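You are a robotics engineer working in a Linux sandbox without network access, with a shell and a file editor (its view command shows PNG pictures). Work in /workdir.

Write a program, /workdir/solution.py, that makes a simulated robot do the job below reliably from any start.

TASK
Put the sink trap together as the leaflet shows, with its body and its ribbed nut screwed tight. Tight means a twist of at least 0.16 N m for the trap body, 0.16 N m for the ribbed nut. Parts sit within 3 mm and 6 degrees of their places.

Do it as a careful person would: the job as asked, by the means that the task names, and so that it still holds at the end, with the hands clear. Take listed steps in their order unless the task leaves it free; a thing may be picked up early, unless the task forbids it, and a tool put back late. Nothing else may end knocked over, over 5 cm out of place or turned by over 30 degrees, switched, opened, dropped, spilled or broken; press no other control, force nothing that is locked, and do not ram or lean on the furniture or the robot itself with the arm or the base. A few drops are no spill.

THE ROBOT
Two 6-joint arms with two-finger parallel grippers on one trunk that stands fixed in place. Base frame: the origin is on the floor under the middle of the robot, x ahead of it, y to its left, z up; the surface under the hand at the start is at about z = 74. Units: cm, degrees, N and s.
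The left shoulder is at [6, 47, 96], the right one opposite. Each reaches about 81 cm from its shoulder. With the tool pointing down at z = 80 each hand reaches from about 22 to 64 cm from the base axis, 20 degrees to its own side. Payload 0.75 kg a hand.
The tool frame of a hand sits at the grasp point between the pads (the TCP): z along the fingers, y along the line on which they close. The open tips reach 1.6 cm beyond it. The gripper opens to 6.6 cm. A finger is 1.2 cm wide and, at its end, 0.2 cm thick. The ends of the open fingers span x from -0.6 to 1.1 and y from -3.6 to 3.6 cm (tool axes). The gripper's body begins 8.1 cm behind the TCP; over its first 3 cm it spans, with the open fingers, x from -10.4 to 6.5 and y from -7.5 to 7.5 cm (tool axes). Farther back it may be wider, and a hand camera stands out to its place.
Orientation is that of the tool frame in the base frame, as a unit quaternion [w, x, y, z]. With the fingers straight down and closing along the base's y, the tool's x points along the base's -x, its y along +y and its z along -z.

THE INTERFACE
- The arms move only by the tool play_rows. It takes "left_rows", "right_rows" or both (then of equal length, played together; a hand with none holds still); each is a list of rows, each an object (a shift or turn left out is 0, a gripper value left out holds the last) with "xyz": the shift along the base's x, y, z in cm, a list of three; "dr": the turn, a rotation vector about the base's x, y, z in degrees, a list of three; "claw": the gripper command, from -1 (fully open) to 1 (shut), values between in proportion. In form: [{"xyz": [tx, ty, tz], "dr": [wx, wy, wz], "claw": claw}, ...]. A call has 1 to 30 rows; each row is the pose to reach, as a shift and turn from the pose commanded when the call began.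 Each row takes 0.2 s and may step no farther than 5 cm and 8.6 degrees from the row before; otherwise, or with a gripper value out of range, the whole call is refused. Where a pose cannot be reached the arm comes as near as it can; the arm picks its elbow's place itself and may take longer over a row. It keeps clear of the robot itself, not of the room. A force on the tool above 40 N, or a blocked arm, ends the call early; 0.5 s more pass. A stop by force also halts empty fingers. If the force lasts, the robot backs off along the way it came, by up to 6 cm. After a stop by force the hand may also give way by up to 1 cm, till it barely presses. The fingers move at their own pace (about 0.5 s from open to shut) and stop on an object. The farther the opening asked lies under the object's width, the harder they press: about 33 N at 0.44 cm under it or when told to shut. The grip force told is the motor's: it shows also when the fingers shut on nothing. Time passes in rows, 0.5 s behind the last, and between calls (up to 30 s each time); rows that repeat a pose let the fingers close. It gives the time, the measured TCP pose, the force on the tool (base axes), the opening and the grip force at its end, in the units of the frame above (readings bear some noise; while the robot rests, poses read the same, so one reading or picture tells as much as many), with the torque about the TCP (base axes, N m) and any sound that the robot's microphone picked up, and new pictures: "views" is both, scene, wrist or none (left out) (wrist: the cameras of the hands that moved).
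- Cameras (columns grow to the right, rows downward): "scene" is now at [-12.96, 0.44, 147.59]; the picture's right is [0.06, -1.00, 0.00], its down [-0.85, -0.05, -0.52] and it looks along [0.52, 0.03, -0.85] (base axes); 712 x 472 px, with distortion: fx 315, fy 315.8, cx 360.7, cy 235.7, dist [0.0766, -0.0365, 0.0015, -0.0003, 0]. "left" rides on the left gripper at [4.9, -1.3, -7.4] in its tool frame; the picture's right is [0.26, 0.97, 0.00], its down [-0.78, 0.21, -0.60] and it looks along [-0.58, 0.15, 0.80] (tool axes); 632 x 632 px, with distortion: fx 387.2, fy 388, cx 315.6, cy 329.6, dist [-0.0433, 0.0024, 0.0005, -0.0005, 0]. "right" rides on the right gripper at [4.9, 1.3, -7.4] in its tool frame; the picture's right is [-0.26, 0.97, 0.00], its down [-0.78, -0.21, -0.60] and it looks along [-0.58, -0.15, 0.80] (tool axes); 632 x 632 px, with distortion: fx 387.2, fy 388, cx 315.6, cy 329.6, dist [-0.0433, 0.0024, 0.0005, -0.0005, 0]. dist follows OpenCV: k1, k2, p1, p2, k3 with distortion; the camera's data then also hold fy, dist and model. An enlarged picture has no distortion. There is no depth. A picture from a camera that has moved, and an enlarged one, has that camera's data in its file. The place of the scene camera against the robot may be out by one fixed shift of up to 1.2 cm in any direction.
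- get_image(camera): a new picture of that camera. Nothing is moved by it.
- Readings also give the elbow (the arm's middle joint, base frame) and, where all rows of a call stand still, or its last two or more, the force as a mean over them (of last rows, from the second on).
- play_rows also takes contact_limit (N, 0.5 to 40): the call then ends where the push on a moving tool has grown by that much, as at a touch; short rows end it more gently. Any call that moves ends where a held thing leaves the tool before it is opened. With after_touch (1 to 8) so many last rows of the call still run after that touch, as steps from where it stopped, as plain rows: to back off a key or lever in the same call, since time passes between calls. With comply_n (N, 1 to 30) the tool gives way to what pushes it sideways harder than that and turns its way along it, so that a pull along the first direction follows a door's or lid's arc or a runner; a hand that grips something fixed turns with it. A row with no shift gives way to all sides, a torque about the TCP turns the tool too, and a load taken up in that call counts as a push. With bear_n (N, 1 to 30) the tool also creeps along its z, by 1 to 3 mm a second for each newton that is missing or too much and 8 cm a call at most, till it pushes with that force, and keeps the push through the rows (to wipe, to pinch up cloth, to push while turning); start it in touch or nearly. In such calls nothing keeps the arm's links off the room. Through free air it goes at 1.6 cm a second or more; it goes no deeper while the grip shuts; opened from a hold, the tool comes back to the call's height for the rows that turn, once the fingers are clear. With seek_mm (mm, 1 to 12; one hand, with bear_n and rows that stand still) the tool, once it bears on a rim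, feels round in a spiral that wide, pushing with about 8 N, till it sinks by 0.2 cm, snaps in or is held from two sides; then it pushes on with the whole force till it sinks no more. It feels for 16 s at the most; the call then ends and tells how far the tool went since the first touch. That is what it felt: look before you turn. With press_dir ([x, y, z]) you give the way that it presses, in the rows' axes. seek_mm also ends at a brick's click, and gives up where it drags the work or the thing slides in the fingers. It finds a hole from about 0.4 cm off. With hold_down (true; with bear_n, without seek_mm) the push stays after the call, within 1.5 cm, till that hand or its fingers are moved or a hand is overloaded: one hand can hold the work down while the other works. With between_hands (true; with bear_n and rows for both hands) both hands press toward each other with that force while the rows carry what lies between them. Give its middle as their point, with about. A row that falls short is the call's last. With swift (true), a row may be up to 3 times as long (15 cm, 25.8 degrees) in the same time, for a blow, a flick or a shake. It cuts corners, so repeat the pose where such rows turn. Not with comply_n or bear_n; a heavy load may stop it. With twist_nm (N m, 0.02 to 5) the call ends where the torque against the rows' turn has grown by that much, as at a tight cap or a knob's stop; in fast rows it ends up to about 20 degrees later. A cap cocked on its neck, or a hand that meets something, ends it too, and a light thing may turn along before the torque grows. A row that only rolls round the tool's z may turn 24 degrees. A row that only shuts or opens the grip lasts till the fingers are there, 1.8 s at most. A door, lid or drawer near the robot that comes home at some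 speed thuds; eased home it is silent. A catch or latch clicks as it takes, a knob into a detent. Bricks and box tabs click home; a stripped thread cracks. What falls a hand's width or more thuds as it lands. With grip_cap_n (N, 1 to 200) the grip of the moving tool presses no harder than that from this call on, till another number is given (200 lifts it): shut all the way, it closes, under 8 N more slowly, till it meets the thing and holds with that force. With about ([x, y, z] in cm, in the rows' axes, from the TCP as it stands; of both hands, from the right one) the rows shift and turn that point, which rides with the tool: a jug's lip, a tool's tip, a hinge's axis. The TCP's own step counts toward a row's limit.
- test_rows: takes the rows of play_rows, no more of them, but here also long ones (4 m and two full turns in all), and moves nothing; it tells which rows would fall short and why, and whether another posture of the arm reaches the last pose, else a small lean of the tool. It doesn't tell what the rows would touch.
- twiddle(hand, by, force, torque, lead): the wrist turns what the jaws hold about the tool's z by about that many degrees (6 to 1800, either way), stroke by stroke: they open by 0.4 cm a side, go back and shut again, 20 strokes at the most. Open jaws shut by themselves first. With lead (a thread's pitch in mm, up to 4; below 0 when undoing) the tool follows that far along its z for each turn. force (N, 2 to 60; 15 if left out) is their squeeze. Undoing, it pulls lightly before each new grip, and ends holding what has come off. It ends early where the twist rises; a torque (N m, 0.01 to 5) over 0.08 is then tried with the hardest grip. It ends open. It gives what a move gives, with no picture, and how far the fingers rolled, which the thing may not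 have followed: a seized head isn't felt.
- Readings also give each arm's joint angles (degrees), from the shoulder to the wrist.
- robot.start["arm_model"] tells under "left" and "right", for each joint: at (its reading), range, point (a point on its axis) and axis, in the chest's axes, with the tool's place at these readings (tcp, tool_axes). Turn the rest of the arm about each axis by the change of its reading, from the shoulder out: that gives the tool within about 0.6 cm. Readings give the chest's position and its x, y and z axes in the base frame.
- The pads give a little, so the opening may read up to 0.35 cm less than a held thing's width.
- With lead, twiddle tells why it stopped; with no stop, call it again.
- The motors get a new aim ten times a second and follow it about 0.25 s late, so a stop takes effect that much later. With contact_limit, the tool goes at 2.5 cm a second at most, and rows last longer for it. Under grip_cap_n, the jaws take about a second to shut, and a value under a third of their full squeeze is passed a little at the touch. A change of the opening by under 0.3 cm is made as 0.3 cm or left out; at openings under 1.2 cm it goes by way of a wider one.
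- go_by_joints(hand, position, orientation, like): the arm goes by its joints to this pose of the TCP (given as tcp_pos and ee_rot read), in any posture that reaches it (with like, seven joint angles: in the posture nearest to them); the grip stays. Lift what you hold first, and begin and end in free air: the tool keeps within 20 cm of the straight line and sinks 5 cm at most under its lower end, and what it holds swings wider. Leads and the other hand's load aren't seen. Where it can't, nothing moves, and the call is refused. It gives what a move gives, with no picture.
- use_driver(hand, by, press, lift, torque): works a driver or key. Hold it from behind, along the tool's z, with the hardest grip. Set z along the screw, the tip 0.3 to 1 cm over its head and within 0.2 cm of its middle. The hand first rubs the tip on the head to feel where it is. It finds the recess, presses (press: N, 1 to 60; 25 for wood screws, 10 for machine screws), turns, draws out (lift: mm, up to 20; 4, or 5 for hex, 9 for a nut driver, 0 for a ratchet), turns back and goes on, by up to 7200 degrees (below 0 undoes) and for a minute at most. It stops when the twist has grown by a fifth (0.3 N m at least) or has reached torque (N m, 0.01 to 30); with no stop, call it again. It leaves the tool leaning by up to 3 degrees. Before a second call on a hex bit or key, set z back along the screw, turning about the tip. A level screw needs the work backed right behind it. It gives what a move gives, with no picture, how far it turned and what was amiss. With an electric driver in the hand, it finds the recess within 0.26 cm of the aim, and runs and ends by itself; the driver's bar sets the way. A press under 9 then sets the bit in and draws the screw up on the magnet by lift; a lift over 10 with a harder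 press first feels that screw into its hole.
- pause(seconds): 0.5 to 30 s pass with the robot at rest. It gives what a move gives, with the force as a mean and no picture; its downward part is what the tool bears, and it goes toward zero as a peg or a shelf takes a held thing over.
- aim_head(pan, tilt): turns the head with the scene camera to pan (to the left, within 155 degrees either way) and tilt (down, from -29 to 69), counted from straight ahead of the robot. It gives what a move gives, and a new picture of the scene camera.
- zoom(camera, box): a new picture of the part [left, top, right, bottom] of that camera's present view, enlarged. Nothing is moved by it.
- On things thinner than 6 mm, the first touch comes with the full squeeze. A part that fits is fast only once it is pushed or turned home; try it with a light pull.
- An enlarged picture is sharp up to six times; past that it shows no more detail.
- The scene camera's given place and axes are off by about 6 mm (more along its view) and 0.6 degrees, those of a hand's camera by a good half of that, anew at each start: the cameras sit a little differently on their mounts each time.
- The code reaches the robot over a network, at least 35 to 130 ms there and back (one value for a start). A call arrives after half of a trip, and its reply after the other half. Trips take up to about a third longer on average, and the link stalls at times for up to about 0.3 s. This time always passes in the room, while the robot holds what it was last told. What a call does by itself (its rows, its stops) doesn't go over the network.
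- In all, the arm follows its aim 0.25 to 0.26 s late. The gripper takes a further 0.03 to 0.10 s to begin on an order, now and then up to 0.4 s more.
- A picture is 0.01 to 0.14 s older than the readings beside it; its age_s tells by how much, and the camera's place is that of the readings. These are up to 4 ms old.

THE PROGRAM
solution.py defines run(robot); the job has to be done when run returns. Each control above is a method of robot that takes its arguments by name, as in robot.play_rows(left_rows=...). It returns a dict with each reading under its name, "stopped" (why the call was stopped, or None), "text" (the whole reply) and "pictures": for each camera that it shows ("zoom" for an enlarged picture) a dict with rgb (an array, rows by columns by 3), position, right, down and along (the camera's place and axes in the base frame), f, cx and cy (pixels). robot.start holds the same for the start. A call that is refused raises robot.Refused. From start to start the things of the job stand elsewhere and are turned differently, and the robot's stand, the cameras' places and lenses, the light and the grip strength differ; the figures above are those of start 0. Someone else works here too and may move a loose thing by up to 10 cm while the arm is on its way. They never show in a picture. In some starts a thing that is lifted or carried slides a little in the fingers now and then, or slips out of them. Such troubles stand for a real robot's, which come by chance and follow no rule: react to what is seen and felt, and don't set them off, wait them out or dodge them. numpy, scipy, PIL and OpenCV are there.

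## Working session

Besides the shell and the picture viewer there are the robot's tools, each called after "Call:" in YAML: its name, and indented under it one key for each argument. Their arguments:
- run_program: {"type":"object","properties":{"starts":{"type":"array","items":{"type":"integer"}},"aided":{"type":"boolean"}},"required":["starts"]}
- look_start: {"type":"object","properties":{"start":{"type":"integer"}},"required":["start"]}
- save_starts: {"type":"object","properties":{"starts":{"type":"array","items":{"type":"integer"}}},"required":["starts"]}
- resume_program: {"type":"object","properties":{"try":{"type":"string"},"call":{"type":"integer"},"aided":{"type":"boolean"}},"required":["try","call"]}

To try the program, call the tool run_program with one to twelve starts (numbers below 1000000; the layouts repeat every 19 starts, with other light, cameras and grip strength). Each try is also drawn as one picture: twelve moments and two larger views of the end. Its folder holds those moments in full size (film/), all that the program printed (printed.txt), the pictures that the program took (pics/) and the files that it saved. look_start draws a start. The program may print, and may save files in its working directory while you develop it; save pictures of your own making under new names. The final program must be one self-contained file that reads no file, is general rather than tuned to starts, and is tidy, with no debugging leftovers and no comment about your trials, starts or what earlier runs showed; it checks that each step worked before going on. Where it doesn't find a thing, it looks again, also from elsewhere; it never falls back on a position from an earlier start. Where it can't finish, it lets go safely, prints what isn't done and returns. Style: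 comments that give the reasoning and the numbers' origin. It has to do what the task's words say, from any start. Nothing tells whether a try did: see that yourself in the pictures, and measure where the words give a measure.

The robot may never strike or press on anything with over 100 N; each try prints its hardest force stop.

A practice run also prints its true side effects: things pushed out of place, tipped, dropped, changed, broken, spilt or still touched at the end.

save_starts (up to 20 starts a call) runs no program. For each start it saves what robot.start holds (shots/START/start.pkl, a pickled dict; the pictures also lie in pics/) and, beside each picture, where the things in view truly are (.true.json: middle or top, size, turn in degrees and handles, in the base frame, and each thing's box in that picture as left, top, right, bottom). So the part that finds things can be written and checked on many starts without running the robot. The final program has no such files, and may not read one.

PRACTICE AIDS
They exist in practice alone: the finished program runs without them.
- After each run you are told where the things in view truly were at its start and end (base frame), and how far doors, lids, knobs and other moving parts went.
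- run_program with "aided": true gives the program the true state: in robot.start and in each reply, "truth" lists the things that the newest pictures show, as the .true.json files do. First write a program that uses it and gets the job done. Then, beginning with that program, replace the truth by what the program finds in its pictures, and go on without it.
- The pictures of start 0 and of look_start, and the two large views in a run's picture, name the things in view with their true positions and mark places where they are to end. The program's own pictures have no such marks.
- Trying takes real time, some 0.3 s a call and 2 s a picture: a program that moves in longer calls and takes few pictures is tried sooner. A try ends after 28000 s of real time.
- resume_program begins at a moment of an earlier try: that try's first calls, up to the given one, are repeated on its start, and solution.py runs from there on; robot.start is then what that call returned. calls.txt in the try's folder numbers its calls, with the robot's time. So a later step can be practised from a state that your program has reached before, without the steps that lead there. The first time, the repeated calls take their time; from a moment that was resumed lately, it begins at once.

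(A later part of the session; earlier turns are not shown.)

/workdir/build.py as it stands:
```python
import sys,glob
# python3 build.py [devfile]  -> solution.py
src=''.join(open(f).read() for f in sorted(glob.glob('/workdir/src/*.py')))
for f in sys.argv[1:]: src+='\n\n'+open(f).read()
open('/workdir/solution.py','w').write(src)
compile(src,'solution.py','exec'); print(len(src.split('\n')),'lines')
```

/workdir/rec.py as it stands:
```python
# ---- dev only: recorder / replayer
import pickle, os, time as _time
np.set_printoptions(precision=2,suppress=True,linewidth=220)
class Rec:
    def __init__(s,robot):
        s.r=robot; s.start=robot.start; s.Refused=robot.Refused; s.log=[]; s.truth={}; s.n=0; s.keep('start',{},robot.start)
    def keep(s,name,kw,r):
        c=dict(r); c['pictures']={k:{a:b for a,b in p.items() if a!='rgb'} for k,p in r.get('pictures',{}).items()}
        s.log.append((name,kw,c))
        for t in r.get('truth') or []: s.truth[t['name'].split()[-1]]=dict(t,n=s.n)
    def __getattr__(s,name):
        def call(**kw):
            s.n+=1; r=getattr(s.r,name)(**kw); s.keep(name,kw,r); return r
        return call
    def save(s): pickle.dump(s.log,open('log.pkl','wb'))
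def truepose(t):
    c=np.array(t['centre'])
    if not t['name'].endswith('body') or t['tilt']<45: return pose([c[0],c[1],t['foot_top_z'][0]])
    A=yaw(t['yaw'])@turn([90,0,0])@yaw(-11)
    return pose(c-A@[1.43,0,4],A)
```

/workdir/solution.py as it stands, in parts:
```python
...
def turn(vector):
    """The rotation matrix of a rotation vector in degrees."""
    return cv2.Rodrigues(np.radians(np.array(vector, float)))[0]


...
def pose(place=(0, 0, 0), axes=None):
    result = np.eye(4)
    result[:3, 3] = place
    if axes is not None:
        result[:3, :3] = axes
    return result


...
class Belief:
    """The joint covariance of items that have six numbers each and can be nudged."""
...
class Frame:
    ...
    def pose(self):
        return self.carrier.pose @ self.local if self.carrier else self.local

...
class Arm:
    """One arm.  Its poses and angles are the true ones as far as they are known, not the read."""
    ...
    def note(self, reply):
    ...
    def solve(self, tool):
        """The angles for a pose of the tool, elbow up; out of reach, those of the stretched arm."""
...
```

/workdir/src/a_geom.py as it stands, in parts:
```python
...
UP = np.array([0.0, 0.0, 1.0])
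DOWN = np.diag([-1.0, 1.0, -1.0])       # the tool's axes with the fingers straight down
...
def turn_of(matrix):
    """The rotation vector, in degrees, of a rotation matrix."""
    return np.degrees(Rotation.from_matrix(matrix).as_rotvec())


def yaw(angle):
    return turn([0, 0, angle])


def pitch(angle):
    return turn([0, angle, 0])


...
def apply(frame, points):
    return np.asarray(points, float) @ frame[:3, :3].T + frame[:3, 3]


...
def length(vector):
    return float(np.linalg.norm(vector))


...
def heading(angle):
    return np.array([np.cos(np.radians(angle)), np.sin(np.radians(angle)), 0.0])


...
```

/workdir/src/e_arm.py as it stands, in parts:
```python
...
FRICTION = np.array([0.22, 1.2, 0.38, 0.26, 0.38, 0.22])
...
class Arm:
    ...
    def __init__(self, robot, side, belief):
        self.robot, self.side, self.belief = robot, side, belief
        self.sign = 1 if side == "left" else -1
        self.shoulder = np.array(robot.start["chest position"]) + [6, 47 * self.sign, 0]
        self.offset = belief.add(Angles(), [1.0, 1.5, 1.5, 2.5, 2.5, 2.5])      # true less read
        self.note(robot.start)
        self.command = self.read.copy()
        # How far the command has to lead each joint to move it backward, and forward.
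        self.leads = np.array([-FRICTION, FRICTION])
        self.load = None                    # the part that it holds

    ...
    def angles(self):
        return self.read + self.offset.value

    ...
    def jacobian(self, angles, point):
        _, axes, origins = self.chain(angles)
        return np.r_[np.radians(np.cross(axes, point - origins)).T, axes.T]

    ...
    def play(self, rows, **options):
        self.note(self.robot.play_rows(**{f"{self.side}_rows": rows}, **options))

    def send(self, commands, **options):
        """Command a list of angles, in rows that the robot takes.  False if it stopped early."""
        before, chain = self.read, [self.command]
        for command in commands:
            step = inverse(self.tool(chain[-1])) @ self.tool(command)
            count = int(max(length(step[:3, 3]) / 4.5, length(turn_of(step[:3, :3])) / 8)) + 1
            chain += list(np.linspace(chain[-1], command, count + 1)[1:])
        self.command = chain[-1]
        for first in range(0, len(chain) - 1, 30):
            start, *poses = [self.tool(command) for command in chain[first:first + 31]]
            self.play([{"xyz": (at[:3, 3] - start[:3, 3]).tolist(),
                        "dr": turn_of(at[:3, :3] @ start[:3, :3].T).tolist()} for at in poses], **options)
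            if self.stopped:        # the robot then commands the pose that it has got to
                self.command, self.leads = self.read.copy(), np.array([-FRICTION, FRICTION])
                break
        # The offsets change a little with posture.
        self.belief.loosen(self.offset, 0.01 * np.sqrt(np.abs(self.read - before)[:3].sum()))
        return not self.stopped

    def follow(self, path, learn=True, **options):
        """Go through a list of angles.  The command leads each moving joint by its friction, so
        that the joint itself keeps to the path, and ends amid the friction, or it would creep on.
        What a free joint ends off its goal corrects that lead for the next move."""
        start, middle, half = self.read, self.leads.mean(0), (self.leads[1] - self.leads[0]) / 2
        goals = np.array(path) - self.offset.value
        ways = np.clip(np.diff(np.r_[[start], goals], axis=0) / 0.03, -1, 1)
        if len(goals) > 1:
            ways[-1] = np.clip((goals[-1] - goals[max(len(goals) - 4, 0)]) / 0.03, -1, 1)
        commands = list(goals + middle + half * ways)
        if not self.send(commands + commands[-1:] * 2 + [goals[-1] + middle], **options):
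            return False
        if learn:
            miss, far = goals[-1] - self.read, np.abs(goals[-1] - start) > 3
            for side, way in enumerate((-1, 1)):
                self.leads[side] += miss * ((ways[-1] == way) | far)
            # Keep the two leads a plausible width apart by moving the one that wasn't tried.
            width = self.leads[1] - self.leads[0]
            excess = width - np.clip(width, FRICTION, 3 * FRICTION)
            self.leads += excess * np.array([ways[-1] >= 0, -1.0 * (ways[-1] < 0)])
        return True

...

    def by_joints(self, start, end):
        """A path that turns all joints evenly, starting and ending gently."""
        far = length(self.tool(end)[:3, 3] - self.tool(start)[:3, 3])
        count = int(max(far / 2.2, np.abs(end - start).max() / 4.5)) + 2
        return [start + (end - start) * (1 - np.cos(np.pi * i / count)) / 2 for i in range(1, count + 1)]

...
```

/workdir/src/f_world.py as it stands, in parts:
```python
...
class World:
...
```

```bash
cd /workdir && cat runs/014*/out.txt
```

```text
arrive [-0.03  0.27  0.18]
0.5  20/-17  20/ -2  24/-20   1/ -7 rot 0.31
0.5  15/ 18   2/ 22   2/ 25   7/ 32  14/ 36  11/  5 rot 0.33
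0.5   3/ -2   3/  1   7/  2   6/  5   6/  5   9/  7 rot 0.24
0.5   7/ 35  16/ 40  12/ 34   9/ 38   2/ 35   7/ 34 rot 0.22
    desc  15/ 26  13/ 52   4/-11   4/  4   9/  4 [-3.   2.5 -1.4]
    up [-0.01  0.16 -0.23]
0.5  13/ 33   1/ 27   4/ 27   7/ 31  14/ 24   9/ 30 rot 0.12
    desc  16/ 58   3/-25   8/ -8  16/ 23   6/ 31 [-1.   1.  -2.1]
    up [-0.15  0.05 -0.14]
0.5   7/-33   6/-31   3/-31  14/-25   6/-34   6/-30 rot 0.23
    desc  11/-43   5/ -7  12/ 12  13/ 23   5/ 23 [-1.5  2.5 -1.2]
    up [ 0.01 -0.05  0.08]
[[-0.81 -0.74 -0.45  2.9  -1.2  -3.08]
 [-0.26  1.14  0.35  3.68 -0.8  -2.42]]
0  32/-26  16/ 11   6/  3  15/  9  25/ 18  20/ 10 rot 0.56
0   8/ -9  11/ -6   5/ 24  21/  7   4/  3  10/  5 rot 0.19
0  27/-22  24/ -5  12/  9  15/ -3   9/  7   9/ -1 rot 0.11
0   8/ -3   6/  0  10/  1   3/ -1  18/  8   3/  9 rot 0.20
    desc  19/ -8   3/ -8  11/  2  18/  5  19/ -3 [ 2.2 -1.9 -0.2]
    up [ 0.13 -0.18  0.05]
0  19/ -7  16/-22  14/ 47  22/  7  13/  8  10/ -7 rot 0.30
    desc   3/ -2   7/ -4   7/ 14  16/  8  21/-17 [-1.9  3.4 -2.8]
    up [ 0.08  0.03 -0.23]
0   3/ 21   7/ 15  21/-15   2/ 24   6/  8  10/-13 rot 0.13
    desc  27/  8  12/ -0   9/-11  27/-27   2/ -2 [ 1.2 -1.5 -0.1]
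    up [-0.12  0.15 -0.29]
[[-0.73 -0.62 -0.78  2.86 -1.15 -3.34]
 [-0.51  1.19 -0.05  3.12 -0.77 -3.12]]
arrive [0.32 0.2  0.13]
0.5   2/ -2 rot 0.29
0.5  27/ 38  12/ 36   5/ 22   5/ 21   3/ 23   7/ 22 rot 0.26
0.5  15/ 69  12/ 55   8/ 32   4/ 41   1/ 43   6/ 42 rot 0.31
0.5  11/-35   4/-25  14/-26  14/-24   6/-24  12/-27 rot 0.26
    desc   8/-12  20/ -7   6/  6   4/ 22   4/ 37 [ 2.3 -2.3 -0.1]
    up [-0.29  0.08 -0.56]
0.5  12/-14   4/-10  20/-12  12/ -9   3/ -6  11/ -5 rot 0.23
    desc   5/-16   8/  4   5/ 33  29/ 44  17/ 42 [ 0.3 -0.9 -1.3]
    up [ 0.01 -0.02  0.16]
0.5   9/ -4   2/ -0   3/  2   2/  4   5/  8   5/ 16 rot 0.24
    desc   8/ 33  27/ 44  35/ 12  13/  8  19/ 22 [-1.3  0.4 -2.4]
    up [ 0.18 -0.1   0.3 ]
[[-0.8  -0.99 -0.67  1.31 -0.87 -1.31]
 [-0.41  1.76 -0.29  1.77 -0.49 -0.71]]
0   2/ -9   4/ -7   4/ 15  14/  4   4/-10   7/-13 rot 0.11
0   8/  2   8/  8   4/ -6   9/ -4   7/-17   5/ 12 rot 0.18
0  19/ 14  37/-30  39/-33   9/ -2   6/ -0  20/  1 rot 0.51
0  19/ 29  13/-13  11/-10  11/ -9   9/ 18  19/-28 rot 0.24
    desc  14/ -1  13/ -3   6/ -2   9/ 12   6/-23 [-1.2  1.6 -3.4]
    up [ 0.03 -0.01  0.29]
0   6/  5  12/  8   9/  8   2/ -2  11/  3   9/  5 rot 0.40
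    desc  10/-11  16/ 10  11/ -5  15/ 13   9/ 19 [ 3.4 -3.1  0.8]
    up [ 0.01  0.03 -0.1 ]
0  24/  5  22/ -6  19/ -4  14/-10  15/  0   3/ -5 rot 0.05
    desc   6/ 10   6/  8  22/ -3  18/  6   9/ -9 [ 1.6 -3.6 -0.5]
    up [-0.16 -0.04  0.29]
[[-0.64 -0.42 -1.4   1.18 -0.68 -1.33]
 [-0.29  1.75 -0.93  1.58 -0.23 -0.85]]
```

```bash
cd /workdir && cat > t8.py <<'EOF'
import sys
exec(open('/workdir/solution.py').read())
L=pickle.load(open(sys.argv[1]+'/log.pkl','rb'))
class R: start=L[0][2]
a=Arm(R,'left',Belief()); C=a.read_pose.copy(); keys=set()
for i,(n,kw,r) in enumerate(L[1:]):
    if n!='play_rows': continue
    keys|={l.split(':')[0] for l in r['text'].split('\n')}
    rows=kw['left_rows']; f=lambda w:pose(C[:3,3]+w.get('xyz',0),turn(w.get('dr',[0,0,0]))@C[:3,:3])
    q0=a.read; first=a.solve(f(rows[0]))-q0; C=f(rows[-1]); a.note(r)
    if int(sys.argv[2])<=i<int(sys.argv[3]): print(i,len(rows),'lead',first,'moved',a.read-q0,'rest',a.solve(C)-a.read)
print([k for k in keys if not k.startswith(('left_','right_'))], a.read)
EOF
python3 t8.py runs/014_start21 1 42
```

```text
1 21 lead [ 0.12 -1.43  0.92  0.06 -0.93  0.65] moved [  2.77 -30.11  71.58  -2.28 -71.84  59.27] rest [-0.82  0.32  0.08  3.09 -1.02 -2.96]
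2 4 lead [-1.64  2.25  0.08  6.33 -2.84 -6.02] moved [-0.97  0.79  0.07  3.02 -1.16 -2.67] rest [-0.57  0.27  0.01  2.92 -1.3  -3.13]
3 4 lead [-0.31  0.29  0.08  3.4  -2.06 -3.66] moved [ 0.07 -0.04  0.06 -0.2  -0.89 -0.08] rest [-0.49  0.33  0.02  3.23 -0.66 -3.27]
4 4 lead [-0.53  0.29 -0.52  4.19  0.14 -4.11] moved [ 0.    0.01 -0.    1.11  1.   -1.12] rest [-0.53  0.28 -0.14  2.69 -1.12 -2.66]
5 4 lead [-0.53  0.29 -0.74  2.29 -1.46 -2.16] moved [-0.   -0.03 -0.01 -0.56 -0.56  0.87] rest [-0.53  0.33 -0.24  2.98 -0.71 -3.14]
6 4 lead [-0.53 -1.9   0.92  2.42  0.15 -2.92] moved [ 0.05 -1.3   0.51 -0.18  1.04 -0.04] rest [-0.58  0.57 -0.17  2.73 -1.08 -2.99]
7 4 lead [-0.8   0.43 -0.16  3.1  -1.56 -3.38] moved [-0.01  0.01  0.   -0.34 -0.27  0.12] rest [-0.64  0.43 -0.17  3.22 -1.1  -3.31]
8 4 lead [-0.9   0.43 -0.16  3.48 -1.32 -3.74] moved [ 0.   -0.   -0.04 -0.02 -0.02  0.  ] rest [-0.7   0.44 -0.13  3.24 -1.1  -3.43]
9 4 lead [-1.01  0.43 -0.16  3.88 -0.84 -3.99] moved [-0.26  0.01 -0.19  0.7   0.29 -0.61] rest [-0.49  0.42  0.03  2.8  -1.34 -3.05]
10 4 lead [-0.24  0.43  0.62  2.41 -1.8  -2.72] moved [ 0.24  0.    0.01 -0.33 -0.28 -0.05] rest [-0.66  0.43  0.05  2.97 -1.32 -2.82]
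11 4 lead [-0.61  0.43  0.83  2.37 -1.39 -1.87] moved [ 0.03  0.    0.53 -0.63 -0.23  0.94] rest [-0.64  0.43 -0.28  3.22 -1.1  -3.14]
12 4 lead [-0.3   2.22 -1.23  3.65 -1.1  -3.4 ] moved [ 0.08  0.78 -0.72  0.89  0.03 -0.61] rest [-0.52  0.4  -0.1   2.62 -1.32 -2.54]
13 4 lead [-0.57  0.41 -0.11  2.36 -1.25 -2.41] moved [-0.03 -0.01 -0.02 -0.04 -0.03  0.01] rest [-0.54  0.43 -0.09  2.53 -1.28 -2.53]
14 4 lead [-0.26  0.41 -0.11  1.93 -1.05 -1.88] moved [ 0.13  0.   -0.05 -0.73  0.11  0.6 ] rest [-0.57  0.41 -0.06  2.84 -1.35 -2.67]
15 4 lead [-0.57  0.41 -0.11  3.18 -1.11 -2.86] moved [ 0.03 -0.   -0.04 -0.03 -0.02  0.01] rest [-0.6   0.42 -0.07  3.08 -1.28 -2.71]
16 4 lead [-0.57  0.41 -0.11  3.39 -0.96 -2.45] moved [-0.01 -0.    0.02  0.08 -0.06  0.32] rest [-0.56  0.42 -0.13  3.04 -1.13 -2.96]
17 4 lead [-0.57  0.41 -0.11  3.44 -0.75 -3.31] moved [ 0.01 -0.   -0.01 -0.04 -0.06 -0.04] rest [-0.58  0.42 -0.1   3.16 -1.02 -3.16]
18 4 lead [-0.2   0.41 -0.11  3.55 -0.63 -3.29] moved [ 0.14  0.   -0.05  0.58  0.12 -0.51] rest [-0.53  0.41 -0.06  2.58 -1.17 -2.54]
19 4 lead [-0.55  0.41  0.52  2.38 -1.89 -2.48] moved [-0.03 -0.    0.04 -0.6  -0.44  0.31] rest [-0.52  0.42  0.08  3.12 -1.06 -3.04]
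20 4 lead [-0.55  0.41 -0.02  3.63 -0.36 -3.39] moved [ 0.   -0.04 -0.    0.8   0.57 -0.23] rest [-0.55  0.45 -0.01  2.7  -1.28 -2.93]
21 4 lead [-0.55  0.41 -0.02  2.15 -1.62 -2.67] moved [ 0.08  0.01  0.   -1.07 -0.28  0.54] rest [-0.63  0.41 -0.02  3.35 -1.07 -3.4 ]
22 4 lead [-0.55  0.41 -0.02  3.8  -0.82 -3.53] moved [ 0.03  0.    0.04  0.18 -0.02 -0.04] rest [-0.58  0.41 -0.06  3.49 -1.   -3.38]
23 4 lead [-0.55  0.41 -0.02  3.62 -0.73 -3.15] moved [ 0.    0.02 -0.02  0.3   0.05 -0.01] rest [-0.55  0.4   0.01  3.15 -1.05 -3.27]
24 4 lead [-0.55  0.41  0.77  2.93 -1.76 -3.05] moved [ 0.01 -0.    0.46  0.11 -0.4  -0.15] rest [-0.56  0.42 -0.19  3.03 -1.08 -3.08]
25 4 lead [-0.55  0.41 -0.1   2.37 -1.67 -2.61] moved [ 0.02  0.01 -0.02 -0.19 -0.6   0.1 ] rest [-0.57  0.41 -0.08  2.95 -0.78 -3.  ]
26 4 lead [-0.55  2.11 -0.1   2.22 -0.62 -2.44] moved [ 0.04  0.8   0.04 -0.5   0.06  0.27] rest [-0.59  0.29 -0.15  3.11 -0.87 -3.04]
27 4 lead [-0.87  0.35 -0.1   3.82 -1.19 -3.69] moved [0. 0. 0. 0. 0. 0.] rest [-0.66  0.35 -0.1   3.51 -1.   -3.36]
28 4 lead [-0.98  0.35  0.58  4.3  -1.76 -4.02] moved [-0.33 -0.01  0.39  1.36 -0.49 -0.99] rest [-0.39  0.37 -0.22  2.56 -1.01 -2.7 ]
29 5 lead [-0.72 -0.94 -0.97  2.4   0.07 -2.75] moved [ 0.08 -0.58 -0.72 -1.19  1.55  0.65] rest [-0.72  0.27 -0.38  3.43 -1.02 -3.46]
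30 4 lead [-1.07  0.31 -1.85  4.15 -0.17 -4.06] moved [-0.27  0.03 -1.12  1.02  0.17 -0.87] rest [-0.54  0.28 -0.27  3.   -0.61 -3.09]
31 4 lead [-0.57  0.31 -0.27  2.74  0.04 -2.89] moved [-0.   -0.03  0.04 -0.12  0.34  0.19] rest [-0.57  0.34 -0.31  2.99 -0.76 -3.19]
32 4 lead [-0.57  0.31 -0.27  2.98 -1.15 -3.42] moved [ 0.01  0.01 -0.07  0.04  0.2  -0.47] rest [-0.58  0.3  -0.2   2.95 -1.   -2.84]
33 4 lead [-0.57  0.31 -0.27  2.78 -1.38 -2.35] moved [ 0.04 -0.01  0.01 -0.43 -0.3   1.  ] rest [-0.62  0.32 -0.28  3.35 -0.59 -3.46]
34 4 lead [-0.57  0.31 -0.27  3.65 -0.12 -4.01] moved [-0.01 -0.01 -0.01  0.39  0.57 -0.72] rest [-0.57  0.33 -0.26  3.13 -1.08 -3.18]
35 4 lead [-0.57  0.31 -0.27  2.81 -1.45 -2.82] moved [-0.   -0.02 -0.06 -0.39 -0.06  0.3 ] rest [-0.57  0.33 -0.21  3.33 -1.19 -3.23]
36 4 lead [-0.57  0.31  0.4   3.68 -1.93 -3.41] moved [ 0.   -0.02 -0.01  0.61 -0.54 -0.25] rest [-0.58  0.33 -0.04  2.94 -1.04 -3.05]
37 4 lead [-0.57  1.92  0.77  2.42 -1.79 -2.76] moved [-0.02  0.77  0.63 -0.27 -0.86 -0.1 ] rest [-0.56  0.15 -0.43  2.82 -0.59 -2.77]
38 4 lead [-0.57  0.23 -0.29  2.64 -1.01 -2.46] moved [-0.01 -0.04 -0.02 -0.35  0.09  0.67] rest [-0.57  0.26 -0.27  3.18 -0.91 -3.38]
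39 4 lead [-0.57  0.23 -0.29  3.58 -1.21 -3.84] moved [-0.01 -0.04 -0.07  0.6  -0.39 -0.81] rest [-0.57  0.27 -0.22  2.84 -0.55 -2.91]
40 4 lead [-0.57  0.23 -0.29  2.46 -0.02 -2.5 ] moved [-0.04 -0.05  0.05  0.03  0.5   0.  ] rest [-0.53  0.28 -0.34  2.56 -0.71 -2.61]
41 4 lead [-0.27 -1.37  0.56  1.92 -0.28 -1.99] moved [-0.01 -0.63  0.48 -0.62  0.52  0.38] rest [-0.49  0.18 -0.36  2.81 -1.   -2.63]
["left joints allow a turn about the tool's z of", 'chest position', 'head pan, tilt', 'time_s', 'chest axes'] [-54.87  35.19  75.94  -0.12  68.83   0.25]
```

```bash
cd /workdir && cat > p2.py <<'EOF'
FINE=.5
def run(robot):
    robot=Rec(robot); W=World(robot); a=W.arms[0]; f=open('out.txt','w')
    base=pose([36,3,92],yaw(-55)@pitch(-30)@DOWN)
    a.follow(a.by_joints(a.angles,a.solve(base)))
    for j,step in ((0,.05),(3,.08),(4,.08)):
        e=np.eye(6)[j]; a.send([a.command+e*.8]*2); c0=a.command.copy(); q0=a.read.copy(); out=[]; oth=[]
        for k in list(range(1,17))+list(range(15,-9,-1)):
            a.send([c0+e*step*k]); out.append(round(100*(a.read-q0)[j])); oth.append(np.abs((a.read-q0)*(1-e)).max())
        print(j,step,out,max(oth),file=f)
        out=[]
        for k in range(10):
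            a.send([c0+e*(1 if k%2 else -1)*.8]*2); out.append(round(100*(a.read-q0)[j]))
        print('  rep',out,file=f); a.send([c0-e*.2])
    robot.save()
EOF
python3 build.py rec.py p2.py
```

```text
893 lines
```

Call:
run_program:
  starts: [19]
  aided: true

```text
start 19: the program ran to its end; ended at 130 s after 158 calls; force stops 0; side effects: none; picture: runs/015_start19/film.png
truly, at the start (base frame, cm): dirt basket middle [37.0, 23.5, 78.2], turned -110.0 degrees; trap seal middle [29.5, 11.5, 75.8], turned -90.0 degrees; inlet pipe middle [50.6, 2.9, 79.0], turned 33.0 degrees; pipe washer middle [29.5, -18.5, 75.9], turned -90.0 degrees; waste socket middle [49.8, -4.6, 76.8], turned 69.0 degrees; waste grid middle [39.1, -20.7, 75.7], turned 122.0 degrees; waste stopper middle [40.8, -41.9, 76.4], turned 60.0 degrees; trap body middle [37.2, 7.7, 77.4], turned -85.0 degrees; ribbed nut middle [48.6, -31.0, 75.9], turned 177.0 degrees; trap bowl middle [42.0, -3.5, 77.6], turned -90.0 degrees; prep board middle [38.0, -3.5, 74.8], turned -90.0 degrees; leaflet middle [67.9, 5.2, 87.3], turned -92.0 degrees
truly, at the end (base frame, cm): dirt basket middle [37.0, 23.5, 78.2], turned -110.0 degrees; trap seal middle [29.5, 11.5, 75.8], turned -90.0 degrees; inlet pipe middle [50.6, 2.9, 79.0], turned 33.0 degrees; pipe washer middle [29.5, -18.5, 75.9], turned -90.0 degrees; waste socket middle [49.8, -4.6, 76.8], turned 69.0 degrees; waste grid middle [39.1, -20.7, 75.7], turned 122.0 degrees; waste stopper middle [40.8, -41.9, 76.4], turned 60.0 degrees; trap body middle [37.2, 7.7, 77.4], turned -85.0 degrees; ribbed nut middle [48.6, -31.0, 75.9], turned 177.0 degrees; trap bowl middle [42.0, -3.5, 77.6], turned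 -90.0 degrees; prep board middle [38.0, -3.5, 74.8], turned -90.0 degrees; leaflet middle [67.9, 5.2, 87.3], turned -92.0 degrees
```

```bash
cd /workdir && cat runs/015*/out.txt
```

```text
0 0.05 [13, 14, 32, 34, 34, 53, 54, 54, 58, 64, 64, 73, 88, 88, 100, 101, 102, 102, 103, 103, 102, 102, 94, 76, 75, 69, 67, 62, 57, 53, 52, 44, 44, 27, 26, 25, 24, 21, 20, 18] 0.6560540619042016
  rep [-33, 101, -31, 108, -27, 97, -59, 84, -41, 82]
3 0.08 [0, 2, 22, 22, 52, 52, 52, 71, 72, 72, 77, 107, 107, 107, 142, 149, 149, 149, 149, 149, 148, 142, 142, 142, 142, 142, 126, 76, 77, 77, 77, 18, 12, 9, 14, 21, 24, 23, 20, -40] 0.5107603361442862
  rep [-40, 108, -77, 71, -30, 131, -50, 102, -11, 83]
4 0.08 [0, 7, 11, 12, 9, 9, 73, 82, 82, 82, 82, 82, 84, 140, 146, 145, 146, 146, 147, 146, 146, 140, 140, 118, 121, 98, 93, 92, 70, 70, 48, 41, 41, 28, 10, 10, 10, -11, -17, -17] 0.19985022063674285
  rep [-40, 67, -6, 49, -75, 17, -66, 50, -15, 32]
```

```bash
cd /workdir && cat > p2.py <<'EOF'
FINE=.5
def run(robot):
    robot=Rec(robot); W=World(robot); a=W.arms[0]; f=open('out.txt','w')
    base=pose([36,3,92],yaw(-55)@pitch(-30)@DOWN)
    a.follow(a.by_joints(a.angles,a.solve(base)))
    for j,step,n in ((0,.1,10),(0,.1,5),(4,.1,10),(4,.1,4),(3,.1,10),(4,0,10)):
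        e=np.eye(6)[j]; a.send([a.command+e*.8]*2); c0=a.command.copy(); q0=a.read.copy(); out=[]; oth=[]
        for k in range(12):
            a.send([c0+e*step*(k+(i+1)/n) for i in range(n)]); out.append(round(100*(a.read-q0)[j])); oth.append(np.abs((a.read-q0)*(1-e)).max())
        print(j,step,n,out,round(max(oth),2),file=f)
        a.send([c0-e*1.2]*2)
    # all joints at the edge, other arm moving
    S=np.array([1,1,1,1,-1,1]); a.send([a.command+S*2]*3)
    for k in range(8):
        q0=a.read.copy(); a.send([a.command+S*.2*(i+1)/10 for i in range(10)]); print((a.read-q0)*S,file=f)
    for k in range(8):
        q0=a.read.copy(); a.send([a.command+S*1.0*(i+1)/5 for i in range(5)]); print((a.read-q0)*S,file=f)
    robot.save()
EOF
python3 build.py rec.py p2.py
```

```text
896 lines
```

Call:
run_program:
  starts: [19]
  aided: true

```text
start 19: the program ran to its end; ended at 209 s after 103 calls; force stops 1, the hardest at 46 N; side effects: bt body is still touched; picture: runs/016_start19/film.png
truly, at the start (base frame, cm): dirt basket middle [37.0, 23.5, 78.2], turned -110.0 degrees; trap seal middle [29.5, 11.5, 75.8], turned -90.0 degrees; inlet pipe middle [50.6, 2.9, 79.0], turned 33.0 degrees; pipe washer middle [29.5, -18.5, 75.9], turned -90.0 degrees; waste socket middle [49.8, -4.6, 76.8], turned 69.0 degrees; waste grid middle [39.1, -20.7, 75.7], turned 122.0 degrees; waste stopper middle [40.8, -41.9, 76.4], turned 60.0 degrees; trap body middle [37.2, 7.7, 77.4], turned -85.0 degrees; ribbed nut middle [48.6, -31.0, 75.9], turned 177.0 degrees; trap bowl middle [42.0, -3.5, 77.6], turned -90.0 degrees; prep board middle [38.0, -3.5, 74.8], turned -90.0 degrees; leaflet middle [67.9, 5.2, 87.3], turned -92.0 degrees
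truly, at the end (base frame, cm): dirt basket middle [37.0, 23.5, 78.2], turned -110.0 degrees; trap seal middle [29.5, 11.5, 75.8], turned -90.0 degrees; inlet pipe middle [50.6, 2.9, 79.0], turned 33.0 degrees; pipe washer middle [29.5, -18.5, 75.9], turned -90.0 degrees; waste socket middle [49.8, -4.6, 76.8], turned 69.0 degrees; waste grid middle [39.1, -20.7, 75.7], turned 122.0 degrees; waste stopper middle [40.8, -41.9, 76.4], turned 60.0 degrees; trap body middle [37.3, 7.8, 77.4], turned -85.0 degrees; ribbed nut middle [48.6, -31.0, 75.9], turned 177.0 degrees; trap bowl middle [42.0, -3.5, 77.6], turned -90.0 degrees; prep board middle [38.0, -3.5, 74.8], turned -90.0 degrees; leaflet middle [67.9, 5.2, 87.3], turned -92.0 degrees
```

```bash
cd /workdir && cat runs/016*/out.txt
```

```text
0 0.1 10 [16, 37, 54, 67, 82, 99, 104, 116, 115, 119, 146, 149] 0.86
0 0.1 5 [17, 17, 27, 39, 52, 65, 68, 69, 78, 94, 114, 123] 0.52
4 0.1 10 [-2, 2, -3, -1, -12, -9, 41, 39, 39, 34, 43, 46] 1.1
4 0.1 4 [8, 8, 7, 13, 21, 21, 88, 88, 88, 88, 88, 92] 0.15
3 0.1 10 [-3, -4, -4, -3, 27, 27, 27, 68, 73, 109, 108, 109] 0.29
4 0 10 [1, 1, 13, 13, 14, 14, 14, 14, 20, 21, 21, 22] 0.13
[ 0.06  0.41  0.09  0.75  0.23 -0.34]
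[ 0.27  0.11  0.22 -0.15  0.44  0.34]
[ 0.    0.19  0.19  0.68  0.03 -0.3 ]
[ 0.24  0.22  0.26 -0.1   0.3   0.3 ]
[ 0.18  0.13  0.04 -0.05 -0.03  0.68]
[ 0.4   0.32  0.17 -0.28  0.2   0.81]
[0.14 0.36 0.14 0.49 0.23 0.07]
[ 0.24  0.01  0.27 -0.01  0.08  0.09]
[0.91 0.85 1.23 1.21 1.29 0.71]
[1.04 1.11 0.69 0.56 0.8  1.15]
[0.98 0.72 1.03 0.98 0.63 1.69]
[0.94 0.98 1.2  0.78 1.31 0.95]
[ 0.05 -0.06  0.42  0.38  1.06  0.19]
[ 0.07 -0.13  0.58  0.08  1.19  0.6 ]
[-0.06 -0.21  0.49  0.5   1.19  0.07]
[0.15 0.02 0.25 0.15 0.76 0.27]
```

```bash
cd /workdir && cat > p2.py <<'EOF'
FINE=.5
def run(robot):
    robot=Rec(robot); W=World(robot); a=W.arms[0]; f=open('out.txt','w')
    base=pose([36,3,97],yaw(-55)@pitch(-30)@DOWN); A=yaw(-55)
    a.follow(a.by_joints(a.angles,a.solve(base))); p0=a.read_pose
    def show(): return (np.r_[(a.read_pose[:3,3]-p0[:3,3])@A,turn_of(a.read_pose[:3,:3]@p0[:3,:3].T)@A]*100).round().astype(int).tolist()
    def go(d,n=1,hold=0,**k): a.play([dict(xyz=(A@d*min(1,(i+1)/n)).tolist(),**k) for i in range(n+hold)])
    for name,kw in (('plain',{}),('hold6',dict(hold=6))):
        print(name,file=f)
        for k in range(6):
            go(np.array([0,1.5,-2.5])*-1,2,**kw); go(np.array([0,1.5,-2.5]),2,**kw); print('  ',show(),file=f)
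    print('one call',file=f)
    for k in range(6):
        a.play([dict(xyz=(A@[0,-1.5,2.5]*s).tolist()) for s in (.5,1,1,1,.5,0)]); print('  ',show(),file=f)
    for st in (.02,.04,.1):
        print('stair',st,file=f); go(np.array([0,.6,-.6]))
        for k in range(10): go(np.array([0,st,-st])); print('  ',show(),file=f)
    robot.save()
EOF
python3 build.py rec.py p2.py
```

```text
896 lines
```

Call:
run_program:
  starts: [19]
  aided: true

```text
start 19: the program ran to its end; ended at 78 s after 65 calls; force stops 0; side effects: none; picture: runs/017_start19/film.png
truly, at the start (base frame, cm): dirt basket middle [37.0, 23.5, 78.2], turned -110.0 degrees; trap seal middle [29.5, 11.5, 75.8], turned -90.0 degrees; inlet pipe middle [50.6, 2.9, 79.0], turned 33.0 degrees; pipe washer middle [29.5, -18.5, 75.9], turned -90.0 degrees; waste socket middle [49.8, -4.6, 76.8], turned 69.0 degrees; waste grid middle [39.1, -20.7, 75.7], turned 122.0 degrees; waste stopper middle [40.8, -41.9, 76.4], turned 60.0 degrees; trap body middle [37.2, 7.7, 77.4], turned -85.0 degrees; ribbed nut middle [48.6, -31.0, 75.9], turned 177.0 degrees; trap bowl middle [42.0, -3.5, 77.6], turned -90.0 degrees; prep board middle [38.0, -3.5, 74.8], turned -90.0 degrees; leaflet middle [67.9, 5.2, 87.3], turned -92.0 degrees
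truly, at the end (base frame, cm): dirt basket middle [37.0, 23.5, 78.2], turned -110.0 degrees; trap seal middle [29.5, 11.5, 75.8], turned -90.0 degrees; inlet pipe middle [50.6, 2.9, 79.0], turned 33.0 degrees; pipe washer middle [29.5, -18.5, 75.9], turned -90.0 degrees; waste socket middle [49.8, -4.6, 76.8], turned 69.0 degrees; waste grid middle [39.1, -20.7, 75.7], turned 122.0 degrees; waste stopper middle [40.8, -41.9, 76.4], turned 60.0 degrees; trap body middle [37.2, 7.7, 77.4], turned -85.0 degrees; ribbed nut middle [48.6, -31.0, 75.9], turned 177.0 degrees; trap bowl middle [42.0, -3.5, 77.6], turned -90.0 degrees; prep board middle [38.0, -3.5, 74.8], turned -90.0 degrees; leaflet middle [67.9, 5.2, 87.3], turned -92.0 degrees
```

```bash
cd /workdir && cat runs/017*/out.txt
```

```text
plain
   [-5, -6, 3, 2, 15, -5]
   [4, 5, 27, -7, -5, 1]
   [2, 9, 15, -5, -6, 0]
   [12, 6, 40, 0, -30, -2]
   [-1, 1, 21, -6, -8, 0]
   [4, -3, 35, -2, -20, 0]
hold6
   [-17, 1, 1, -6, 10, 2]
   [-1, 3, 35, -4, -18, 1]
   [1, -7, 45, -9, -31, 3]
   [-4, 1, 47, -5, -17, 0]
   [8, -3, 67, -9, -48, 5]
   [1, 7, 51, -6, -43, 4]
one call
   [6, -4, 60, -4, -50, 3]
   [5, -2, 57, -8, -52, 6]
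   [14, -17, 77, -4, -65, -3]
   [-4, -12, 51, -3, -31, -2]
   [-7, 4, 46, -4, -24, 1]
   [2, 3, 62, -8, -44, 6]
stair 0.02
   [-2, 64, 21, -1, -72, -7]
   [-3, 64, 19, -1, -71, -7]
   [-5, 69, 16, -3, -67, -6]
   [-6, 70, 13, -4, -61, -5]
   [-7, 74, 6, -7, -66, -5]
   [-8, 75, 4, -6, -64, -5]
   [-5, 87, 5, -4, -72, -5]
   [-6, 89, 3, -3, -69, -7]
   [-6, 89, 1, -3, -70, -7]
   [-7, 90, -3, -3, -66, -6]
stair 0.04
   [3, 151, -46, -6, -82, -6]
   [3, 151, -50, -7, -84, -2]
   [5, 158, -66, -7, -83, -7]
   [5, 158, -69, -7, -80, -7]
   [2, 158, -74, -5, -71, -8]
   [2, 158, -78, -5, -73, -7]
   [4, 160, -79, -8, -74, -2]
   [4, 166, -84, -6, -75, -5]
   [4, 167, -89, -9, -74, 0]
   [4, 171, -95, -9, -79, -7]
stair 0.1
   [6, 242, -166, -8, -79, -9]
   [5, 255, -177, -7, -81, -6]
   [5, 272, -183, -11, -78, 0]
   [1, 278, -192, -12, -83, -2]
   [5, 290, -197, -10, -90, -7]
   [3, 296, -205, -11, -88, -6]
   [3, 301, -209, -8, -90, -10]
   [4, 306, -228, -9, -86, -9]
   [3, 324, -238, -10, -83, -7]
   [5, 337, -246, -8, -85, -8]
```

```bash
cd /workdir
python3 - <<'EOF'
s=open('src/e_arm.py').read()
a=s.index('    def follow(self'); b=s.index('    def by_joints')
s=s[:a]+'''    def follow(self, path, sinking=False, **options):
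        """Go through a list of angles.  The command leads each moving joint by its friction, so
        that the joint itself keeps to the path.  In the end the lead is taken back, or the joint
        would creep on; with sinking, the joints that will lower the tool keep theirs."""
        goals = np.array(path) - self.offset.value
        ways = np.clip(np.diff(np.r_[[self.read], goals], axis=0) / 0.03, -1, 1)
        ways[-1] = np.clip((goals[-1] - np.r_[[self.read], goals][-4:][0]) / 0.03, -1, 1)
        commands = list(goals + self.droop + FRICTION * ways)
        kept = ways[-1] * sinking * (np.abs(self.sinking(path[-1])) > 0.1)
        if not self.send(commands + commands[-1:] + [goals[-1] + self.droop + FRICTION * kept], **options):
            return False
        # Each move scatters by about as much as the droop changes, so half of a miss is put down to it.
        self.droop += (goals[-1] - self.read) * np.where(np.abs(goals[-1] - self.read) > 0.4, 0.9, 0.5)
        return True

    def sinking(self, angles):
        """How the joints turn for each cm that the tool sinks."""
        return self.solve(pose(-UP) @ self.tool(angles)) - angles

    def run_up(self, tool):
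        """The end of a path that arrives with the joints already turning as they do in sinking."""
        end = self.solve(tool)
        back = np.clip(5 * self.sinking(end), -0.6, 0.6)
        return [end - back * share for share in (1, 1, 0.67, 0.33, 0)]

    def shift(self, steps, **options):
        """Rows that only shift: they scatter by 0.3 mm, rows that also turn by three times that."""
        self.command = self.solve(pose(steps[-1]) @ self.tool(self.command))
        self.play([{"xyz": [float(x) for x in step]} for step in steps], **options)
        if self.stopped:
            self.command, self.droop = self.read.copy(), np.zeros(6)

    def as_read(self, step):
        """The shift that has to be commanded for a true one."""
        change = np.linalg.solve(self.jacobian(self.angles, self.pose[:3, 3]), np.r_[step, 0, 0, 0])
        return (self.jacobian(self.read, self.read_pose[:3, 3]) @ change)[:3]

    def glide(self, goal, point=(0, 0, 0), within=0.03, longest=1.0, give=0.45):
        """Sink in steps till a point of the tool frame is at goal, steering sideways on the way.
        Returns False if the tool stays behind its command by give (cm), which means that it bears."""
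        behind = 0.0
        for _ in range(30):
            here = apply(self.pose, point)
            miss = goal - here
            across = np.cross(UP, heading(self.angles[0]))
            sideways = miss @ across
            if miss[2] > -0.08 and abs(sideways) < within:
                break
            step = miss * [1, 1, 0] * (1 if miss[2] < -0.08 else 0)
            step += across * (sideways * (abs(sideways) > 0.7 * within) - step @ across)
            step[2] = np.clip(miss[2], -np.clip(-0.4 * miss[2], 0.25, longest), 0)
            # The waist rests amid its friction; a brief extra shift takes it to the edge and over.
            nudge = across * np.sign(sideways) * 0.15 * (abs(sideways) > 0.7 * within)
            step = self.as_read(step)
            self.shift([0.5 * step + nudge, step + nudge, step + nudge, step])
            behind = max(0.0, behind + apply(self.pose, point)[2] - here[2] - step[2])
            self.trace.append((miss, step, behind, self.force))
            if self.stopped or behind > give:
                return False
        return True

'''+s[b:]
s=s.replace('''        # How far the command has to lead each joint to move it backward, and forward.
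        self.leads = np.array([-FRICTION, FRICTION])
''','''        self.droop = np.zeros(6)            # command less reading, with the friction at nought
        self.trace = []
''')
s=s.replace("self.command, self.leads = self.read.copy(), np.array([-FRICTION, FRICTION])","self.command, self.droop = self.read.copy(), np.zeros(6)")
open('src/e_arm.py','w').write(s)
EOF
cat > p2.py <<'EOF'
def run(robot):
    robot=Rec(robot); W=World(robot); a=W.arms[0]; rng=np.random.default_rng(0); f=open('out.txt','w')
    pt=np.array([1.5,0,2.6])
    for base in (pose([35,3,90],yaw(-55)@pitch(-30)@DOWN),pose([35,3,100],yaw(-55)@pitch(-30)@DOWN),pose([33,6,90],yaw(-55)@DOWN),pose([45,20,90],yaw(0)@pitch(-25)@DOWN)):
        ru=a.run_up(pose([0,0,1.5])@base); a.follow(a.by_joints(a.angles,ru[0])+ru,sinking=True); print('arrive',a.pose[:3,3]-base[:3,3],a.sinking(a.angles),file=f)
        A=yaw(a.angles[0])
        for k in range(5):
            tool=pose(rng.uniform(-.15,.15,3))@base
            a.follow(a.run_up(pose([0,0,1.5])@tool),sinking=True); a.trace=[]; g=apply(tool,pt)
            ok=a.glide(g,pt); e=(g-apply(a.pose,pt))@A
            a.shift([a.as_read([0,0,-.25]),a.as_read([0,0,-.5])]); e2=(g-apply(a.pose,pt))@A
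            print(ok,*['%.0f,%.0f,%.0f(%.0f)'%(*(100*m@A),100*b) for m,s,b,F in a.trace],'END %.0f,%.0f,%.0f'%(*(100*e),),'PUSH %.0f,%.0f,%.0f'%(*(100*e2),),'rot %.1f'%length(turn_of(tool[:3,:3]@a.pose[:3,:3].T)),np.array([t[3][2] for t in a.trace]).round(1),file=f)
    robot.save()
EOF
python3 build.py rec.py p2.py
```

```text
907 lines
```

Call:
run_program:
  starts: [19]
  aided: true

```text
start 19: the program ran to its end; ended at 329 s after 229 calls; force stops 0; side effects: none; picture: runs/018_start19/film.png
truly, at the start (base frame, cm): dirt basket middle [37.0, 23.5, 78.2], turned -110.0 degrees; trap seal middle [29.5, 11.5, 75.8], turned -90.0 degrees; inlet pipe middle [50.6, 2.9, 79.0], turned 33.0 degrees; pipe washer middle [29.5, -18.5, 75.9], turned -90.0 degrees; waste socket middle [49.8, -4.6, 76.8], turned 69.0 degrees; waste grid middle [39.1, -20.7, 75.7], turned 122.0 degrees; waste stopper middle [40.8, -41.9, 76.4], turned 60.0 degrees; trap body middle [37.2, 7.7, 77.4], turned -85.0 degrees; ribbed nut middle [48.6, -31.0, 75.9], turned 177.0 degrees; trap bowl middle [42.0, -3.5, 77.6], turned -90.0 degrees; prep board middle [38.0, -3.5, 74.8], turned -90.0 degrees; leaflet middle [67.9, 5.2, 87.3], turned -92.0 degrees
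truly, at the end (base frame, cm): dirt basket middle [37.0, 23.5, 78.2], turned -110.0 degrees; trap seal middle [29.5, 11.5, 75.8], turned -90.0 degrees; inlet pipe middle [50.6, 2.9, 79.0], turned 33.0 degrees; pipe washer middle [29.5, -18.5, 75.9], turned -90.0 degrees; waste socket middle [49.8, -4.6, 76.8], turned 69.0 degrees; waste grid middle [39.1, -20.7, 75.7], turned 122.0 degrees; waste stopper middle [40.8, -41.9, 76.4], turned 60.0 degrees; trap body middle [37.2, 7.7, 77.4], turned -85.0 degrees; ribbed nut middle [48.6, -31.0, 75.9], turned 177.0 degrees; trap bowl middle [42.0, -3.5, 77.6], turned -90.0 degrees; leaflet middle [67.9, 5.2, 87.3], turned -92.0 degrees; prep board middle [38.0, -3.5, 74.8], turned -90.0 degrees
```

```bash
cd /workdir && cat runs/018*/out.txt
```

```text
arrive [-0.19  0.14  0.96] [ 0.    0.88  0.74 -0.03 -1.62  0.03]
True 17,-3,-116(0) 8,1,-69(5) 2,1,-46(1) -3,-2,-18(3) END -12,-1,-2 PUSH -8,0,37 rot 0.5 [2.7 3.7 3.3 3.3]
True 10,-9,-148(0) -5,4,-82(0) 7,-4,-48(0) 1,-0,-17(2) END -1,2,-2 PUSH -11,3,37 rot 0.3 [3.8 4.4 3.4 3.5]
True -3,-1,-149(0) 15,-1,-84(0) 12,-1,-29(0) END 8,-1,-1 PUSH -6,-3,42 rot 0.4 [4.2 2.8 2.5]
True 2,4,-149(0) 7,-13,-86(0) 4,7,-50(0) 1,-4,-15(0) END -3,1,-0 PUSH -15,2,32 rot 0.1 [3.1 3.4 3.2 2.7]
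True 4,1,-132(22) 4,-2,-101(7) -12,-3,-46(0) 8,5,-14(8) 6,-5,-8(0) END 9,-2,17 PUSH 2,-2,57 rot 0.4 [3.9 4.  3.9 2.3 1.5]
arrive [0.34 0.02 1.46] [ 0.    0.33  1.45  0.06 -1.78 -0.09]
True 1,-4,-153(0) 4,4,-86(12) 6,-7,-64(1) -8,12,-27(0) 2,-14,10(0) 7,4,11(0) 5,-4,18(0) 5,9,19(0) 7,-10,22(0) 7,9,23(0) 6,-9,25(0) 7,9,27(0) 8,-6,31(0) 7,7,31(0) END 7,-0,35 PUSH 4,-1,50 rot 0.2 [ 3.1  5.   3.9  4.1  3.7  1.9  2.1  2.6 -0.1  2.8  1.5  1.3  0.8  2.1]
True 3,3,-157(0) -5,-20,-87(0) -1,14,-50(0) 1,-8,-21(0) 7,14,7(0) 9,-13,12(0) 10,10,17(0) 10,-8,18(0) 11,7,25(0) 14,-7,27(0) 14,9,30(0) 13,-10,30(0) 14,11,32(0) 15,-7,33(0) 12,9,34(0) 14,-11,37(0) 14,6,37(0) 15,-5,40(0) 16,9,43(1) 14,-9,42(0) 14,15,43(0) 15,-7,45(0) 14,6,45(0) 15,-13,48(0) 15,7,48(0) 14,-7,49(0) 13,9,51(0) 14,-9,51(0) END 16,-1,52 PUSH 5,-1,63 rot 0.1 [ 3.6  4.6  2.7  3.1  2.3  1.8  3.5  4.   2.7  2.3  1.1 -0.2  2.7  0.9 -0.1  2.9  1.1 -1.3  0.3  2.   0.7  0.9  0.9  1.2  0.5 -0.6 -0.6  2.7]
True 8,-3,-144(0) -6,12,-77(3) 1,-11,-49(5) 5,7,-26(7) -1,-10,-3(5) -3,12,2(0) -3,-15,6(0) END -0,2,10 PUSH -4,2,35 rot 0.1 [2.  2.5 3.2 3.3 3.3 3.7 3.7]
True -11,3,-157(0) 10,-6,-84(15) -6,9,-65(3) 4,-12,-27(12) -2,13,-11(9) 1,-10,3(0) 4,8,15(0) 7,-7,17(0) 6,6,22(0) 6,-7,23(0) 11,15,26(0) 7,-16,29(0) 9,7,31(0) 10,-7,33(0) 7,14,33(0) 7,-12,34(0) 6,4,38(0) 5,-11,38(0) 8,14,40(0) 8,-6,42(0) 8,8,44(0) 7,-9,45(0) 7,3,45(0) END 5,3,45 PUSH 3,5,64 rot 0.4 [ 2.7  1.8  3.2  4.1  2.3  1.8  3.2  2.4  3.9  2.4  1.2  0.2  2.1  0.6  0.5  1.9  1.6  1.  -0.1  1.5  0.7  0.4  1.4]
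True 18,1,-143(0) 7,-3,-68(4) -6,-0,-45(20) -14,-1,-36(6) END -1,-0,3 PUSH 5,1,50 rot 0.6 [1.3 1.4 3.7 3.7]
arrive [0.17 0.09 1.65] [-0.    0.55  1.05  0.   -1.6  -0.02]
True -3,4,-150(1) 9,-12,-91(0) 4,9,-48(14) -1,-6,-37(13) -4,3,-11(4) END 3,-1,9 PUSH -6,-1,41 rot 0.4 [3.2 3.8 3.3 4.2 1.3]
True 6,-10,-147(3) 1,15,-91(7) 2,-7,-59(12) 2,4,-39(0) 1,-6,2(0) END 1,-1,6 PUSH -12,0,33 rot 0.3 [2.1 2.1 3.4 2.7 2.6]
True -2,6,-178(0) 9,-9,-100(0) -1,3,-58(0) -4,-8,-28(4) -2,-3,-7(0) END 6,3,7 PUSH 0,3,44 rot 0.1 [2.3 2.8 3.5 3.8 3.1]
True 1,-4,-151(3) 1,12,-93(2) -8,-9,-55(0) 5,6,-22(4) 3,-11,-4(0) 7,4,9(0) 10,-6,11(0) 11,7,13(0) END 11,-1,14 PUSH -7,-2,39 rot 0.2 [2.6 2.8 3.8 3.2 3.7 1.5 2.3 1.2]
True -7,-5,-159(0) 3,13,-81(8) 4,-14,-56(1) 4,3,-24(4) END -4,-0,-3 PUSH -8,-1,33 rot 0.1 [1.6 4.  3.  1.2]
arrive [-0.02 -0.24  1.62] [ 0.    0.88  0.82  0.7  -1.55 -0.98]
True -1,16,-178(0) 4,-15,-102(3) -1,14,-64(0) -2,-8,-22(4) END -2,-1,-4 PUSH -2,-0,39 rot 0.1 [3.8 4.4 3.1 3.5]
True -11,4,-164(0) 2,-10,-96(2) -2,13,-60(0) 5,-8,-24(5) 3,5,-5(6) 1,-8,-0(2) 2,9,4(0) 2,-10,8(2) 2,7,6(0) 5,-12,11(0) 2,15,12(0) 6,-11,16(1) 2,12,15(0) 7,-12,17(0) 5,17,19(0) 9,-11,20(0) END 7,1,22 PUSH -8,3,45 rot 0.4 [4.2 3.8 1.7 3.2 2.3 3.8 2.  2.8 1.8 2.8 3.3 3.1 1.2 2.2 2.1 0.9]
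True -6,-3,-151(0) 5,15,-84(8) -1,-16,-58(15) 0,5,-40(14) -0,-2,-14(10) END 7,-1,4 PUSH -0,-1,53 rot 0.2 [4.1 3.  3.7 4.4 3.9]
True -6,2,-153(3) -3,-11,-95(9) 3,10,-63(2) -0,-11,-30(6) 6,10,-10(1) 6,-7,4(0) 6,7,13(0) 6,-9,25(0) 7,16,29(0) 16,-9,36(0) 12,3,38(0) 17,-11,42(1) 16,14,41(0) 19,-11,42(0) 15,15,42(0) 19,-9,43(0) 17,5,46(0) 18,-14,49(2) 16,14,47(1) 18,-12,48(0) 14,12,49(0) 20,-21,50(1) 14,26,49(1) 20,-18,49(0) 15,13,51(0) END 18,-0,53 PUSH 1,2,65 rot 0.3 [3.2 3.2 3.7 4.4 4.3 2.7 2.7 2.7 2.6 1.8 1.3 1.1 0.3 1.6 2.1 2.  1.1 1.8 1.  1.6 2.3 1.3 1.4 0.9 1. ]
True 7,9,-143(12) -4,-17,-98(19) 1,11,-65(13) 5,-11,-33(0) 9,14,6(0) 11,-13,8(0) 6,7,10(0) 13,-9,15(0) 11,14,16(0) 12,-13,18(0) 9,10,19(0) END 10,1,21 PUSH -5,3,48 rot 0.3 [3.9 3.2 2.7 2.7 2.6 2.  3.6 2.2 2.7 2.4 1.9]
```

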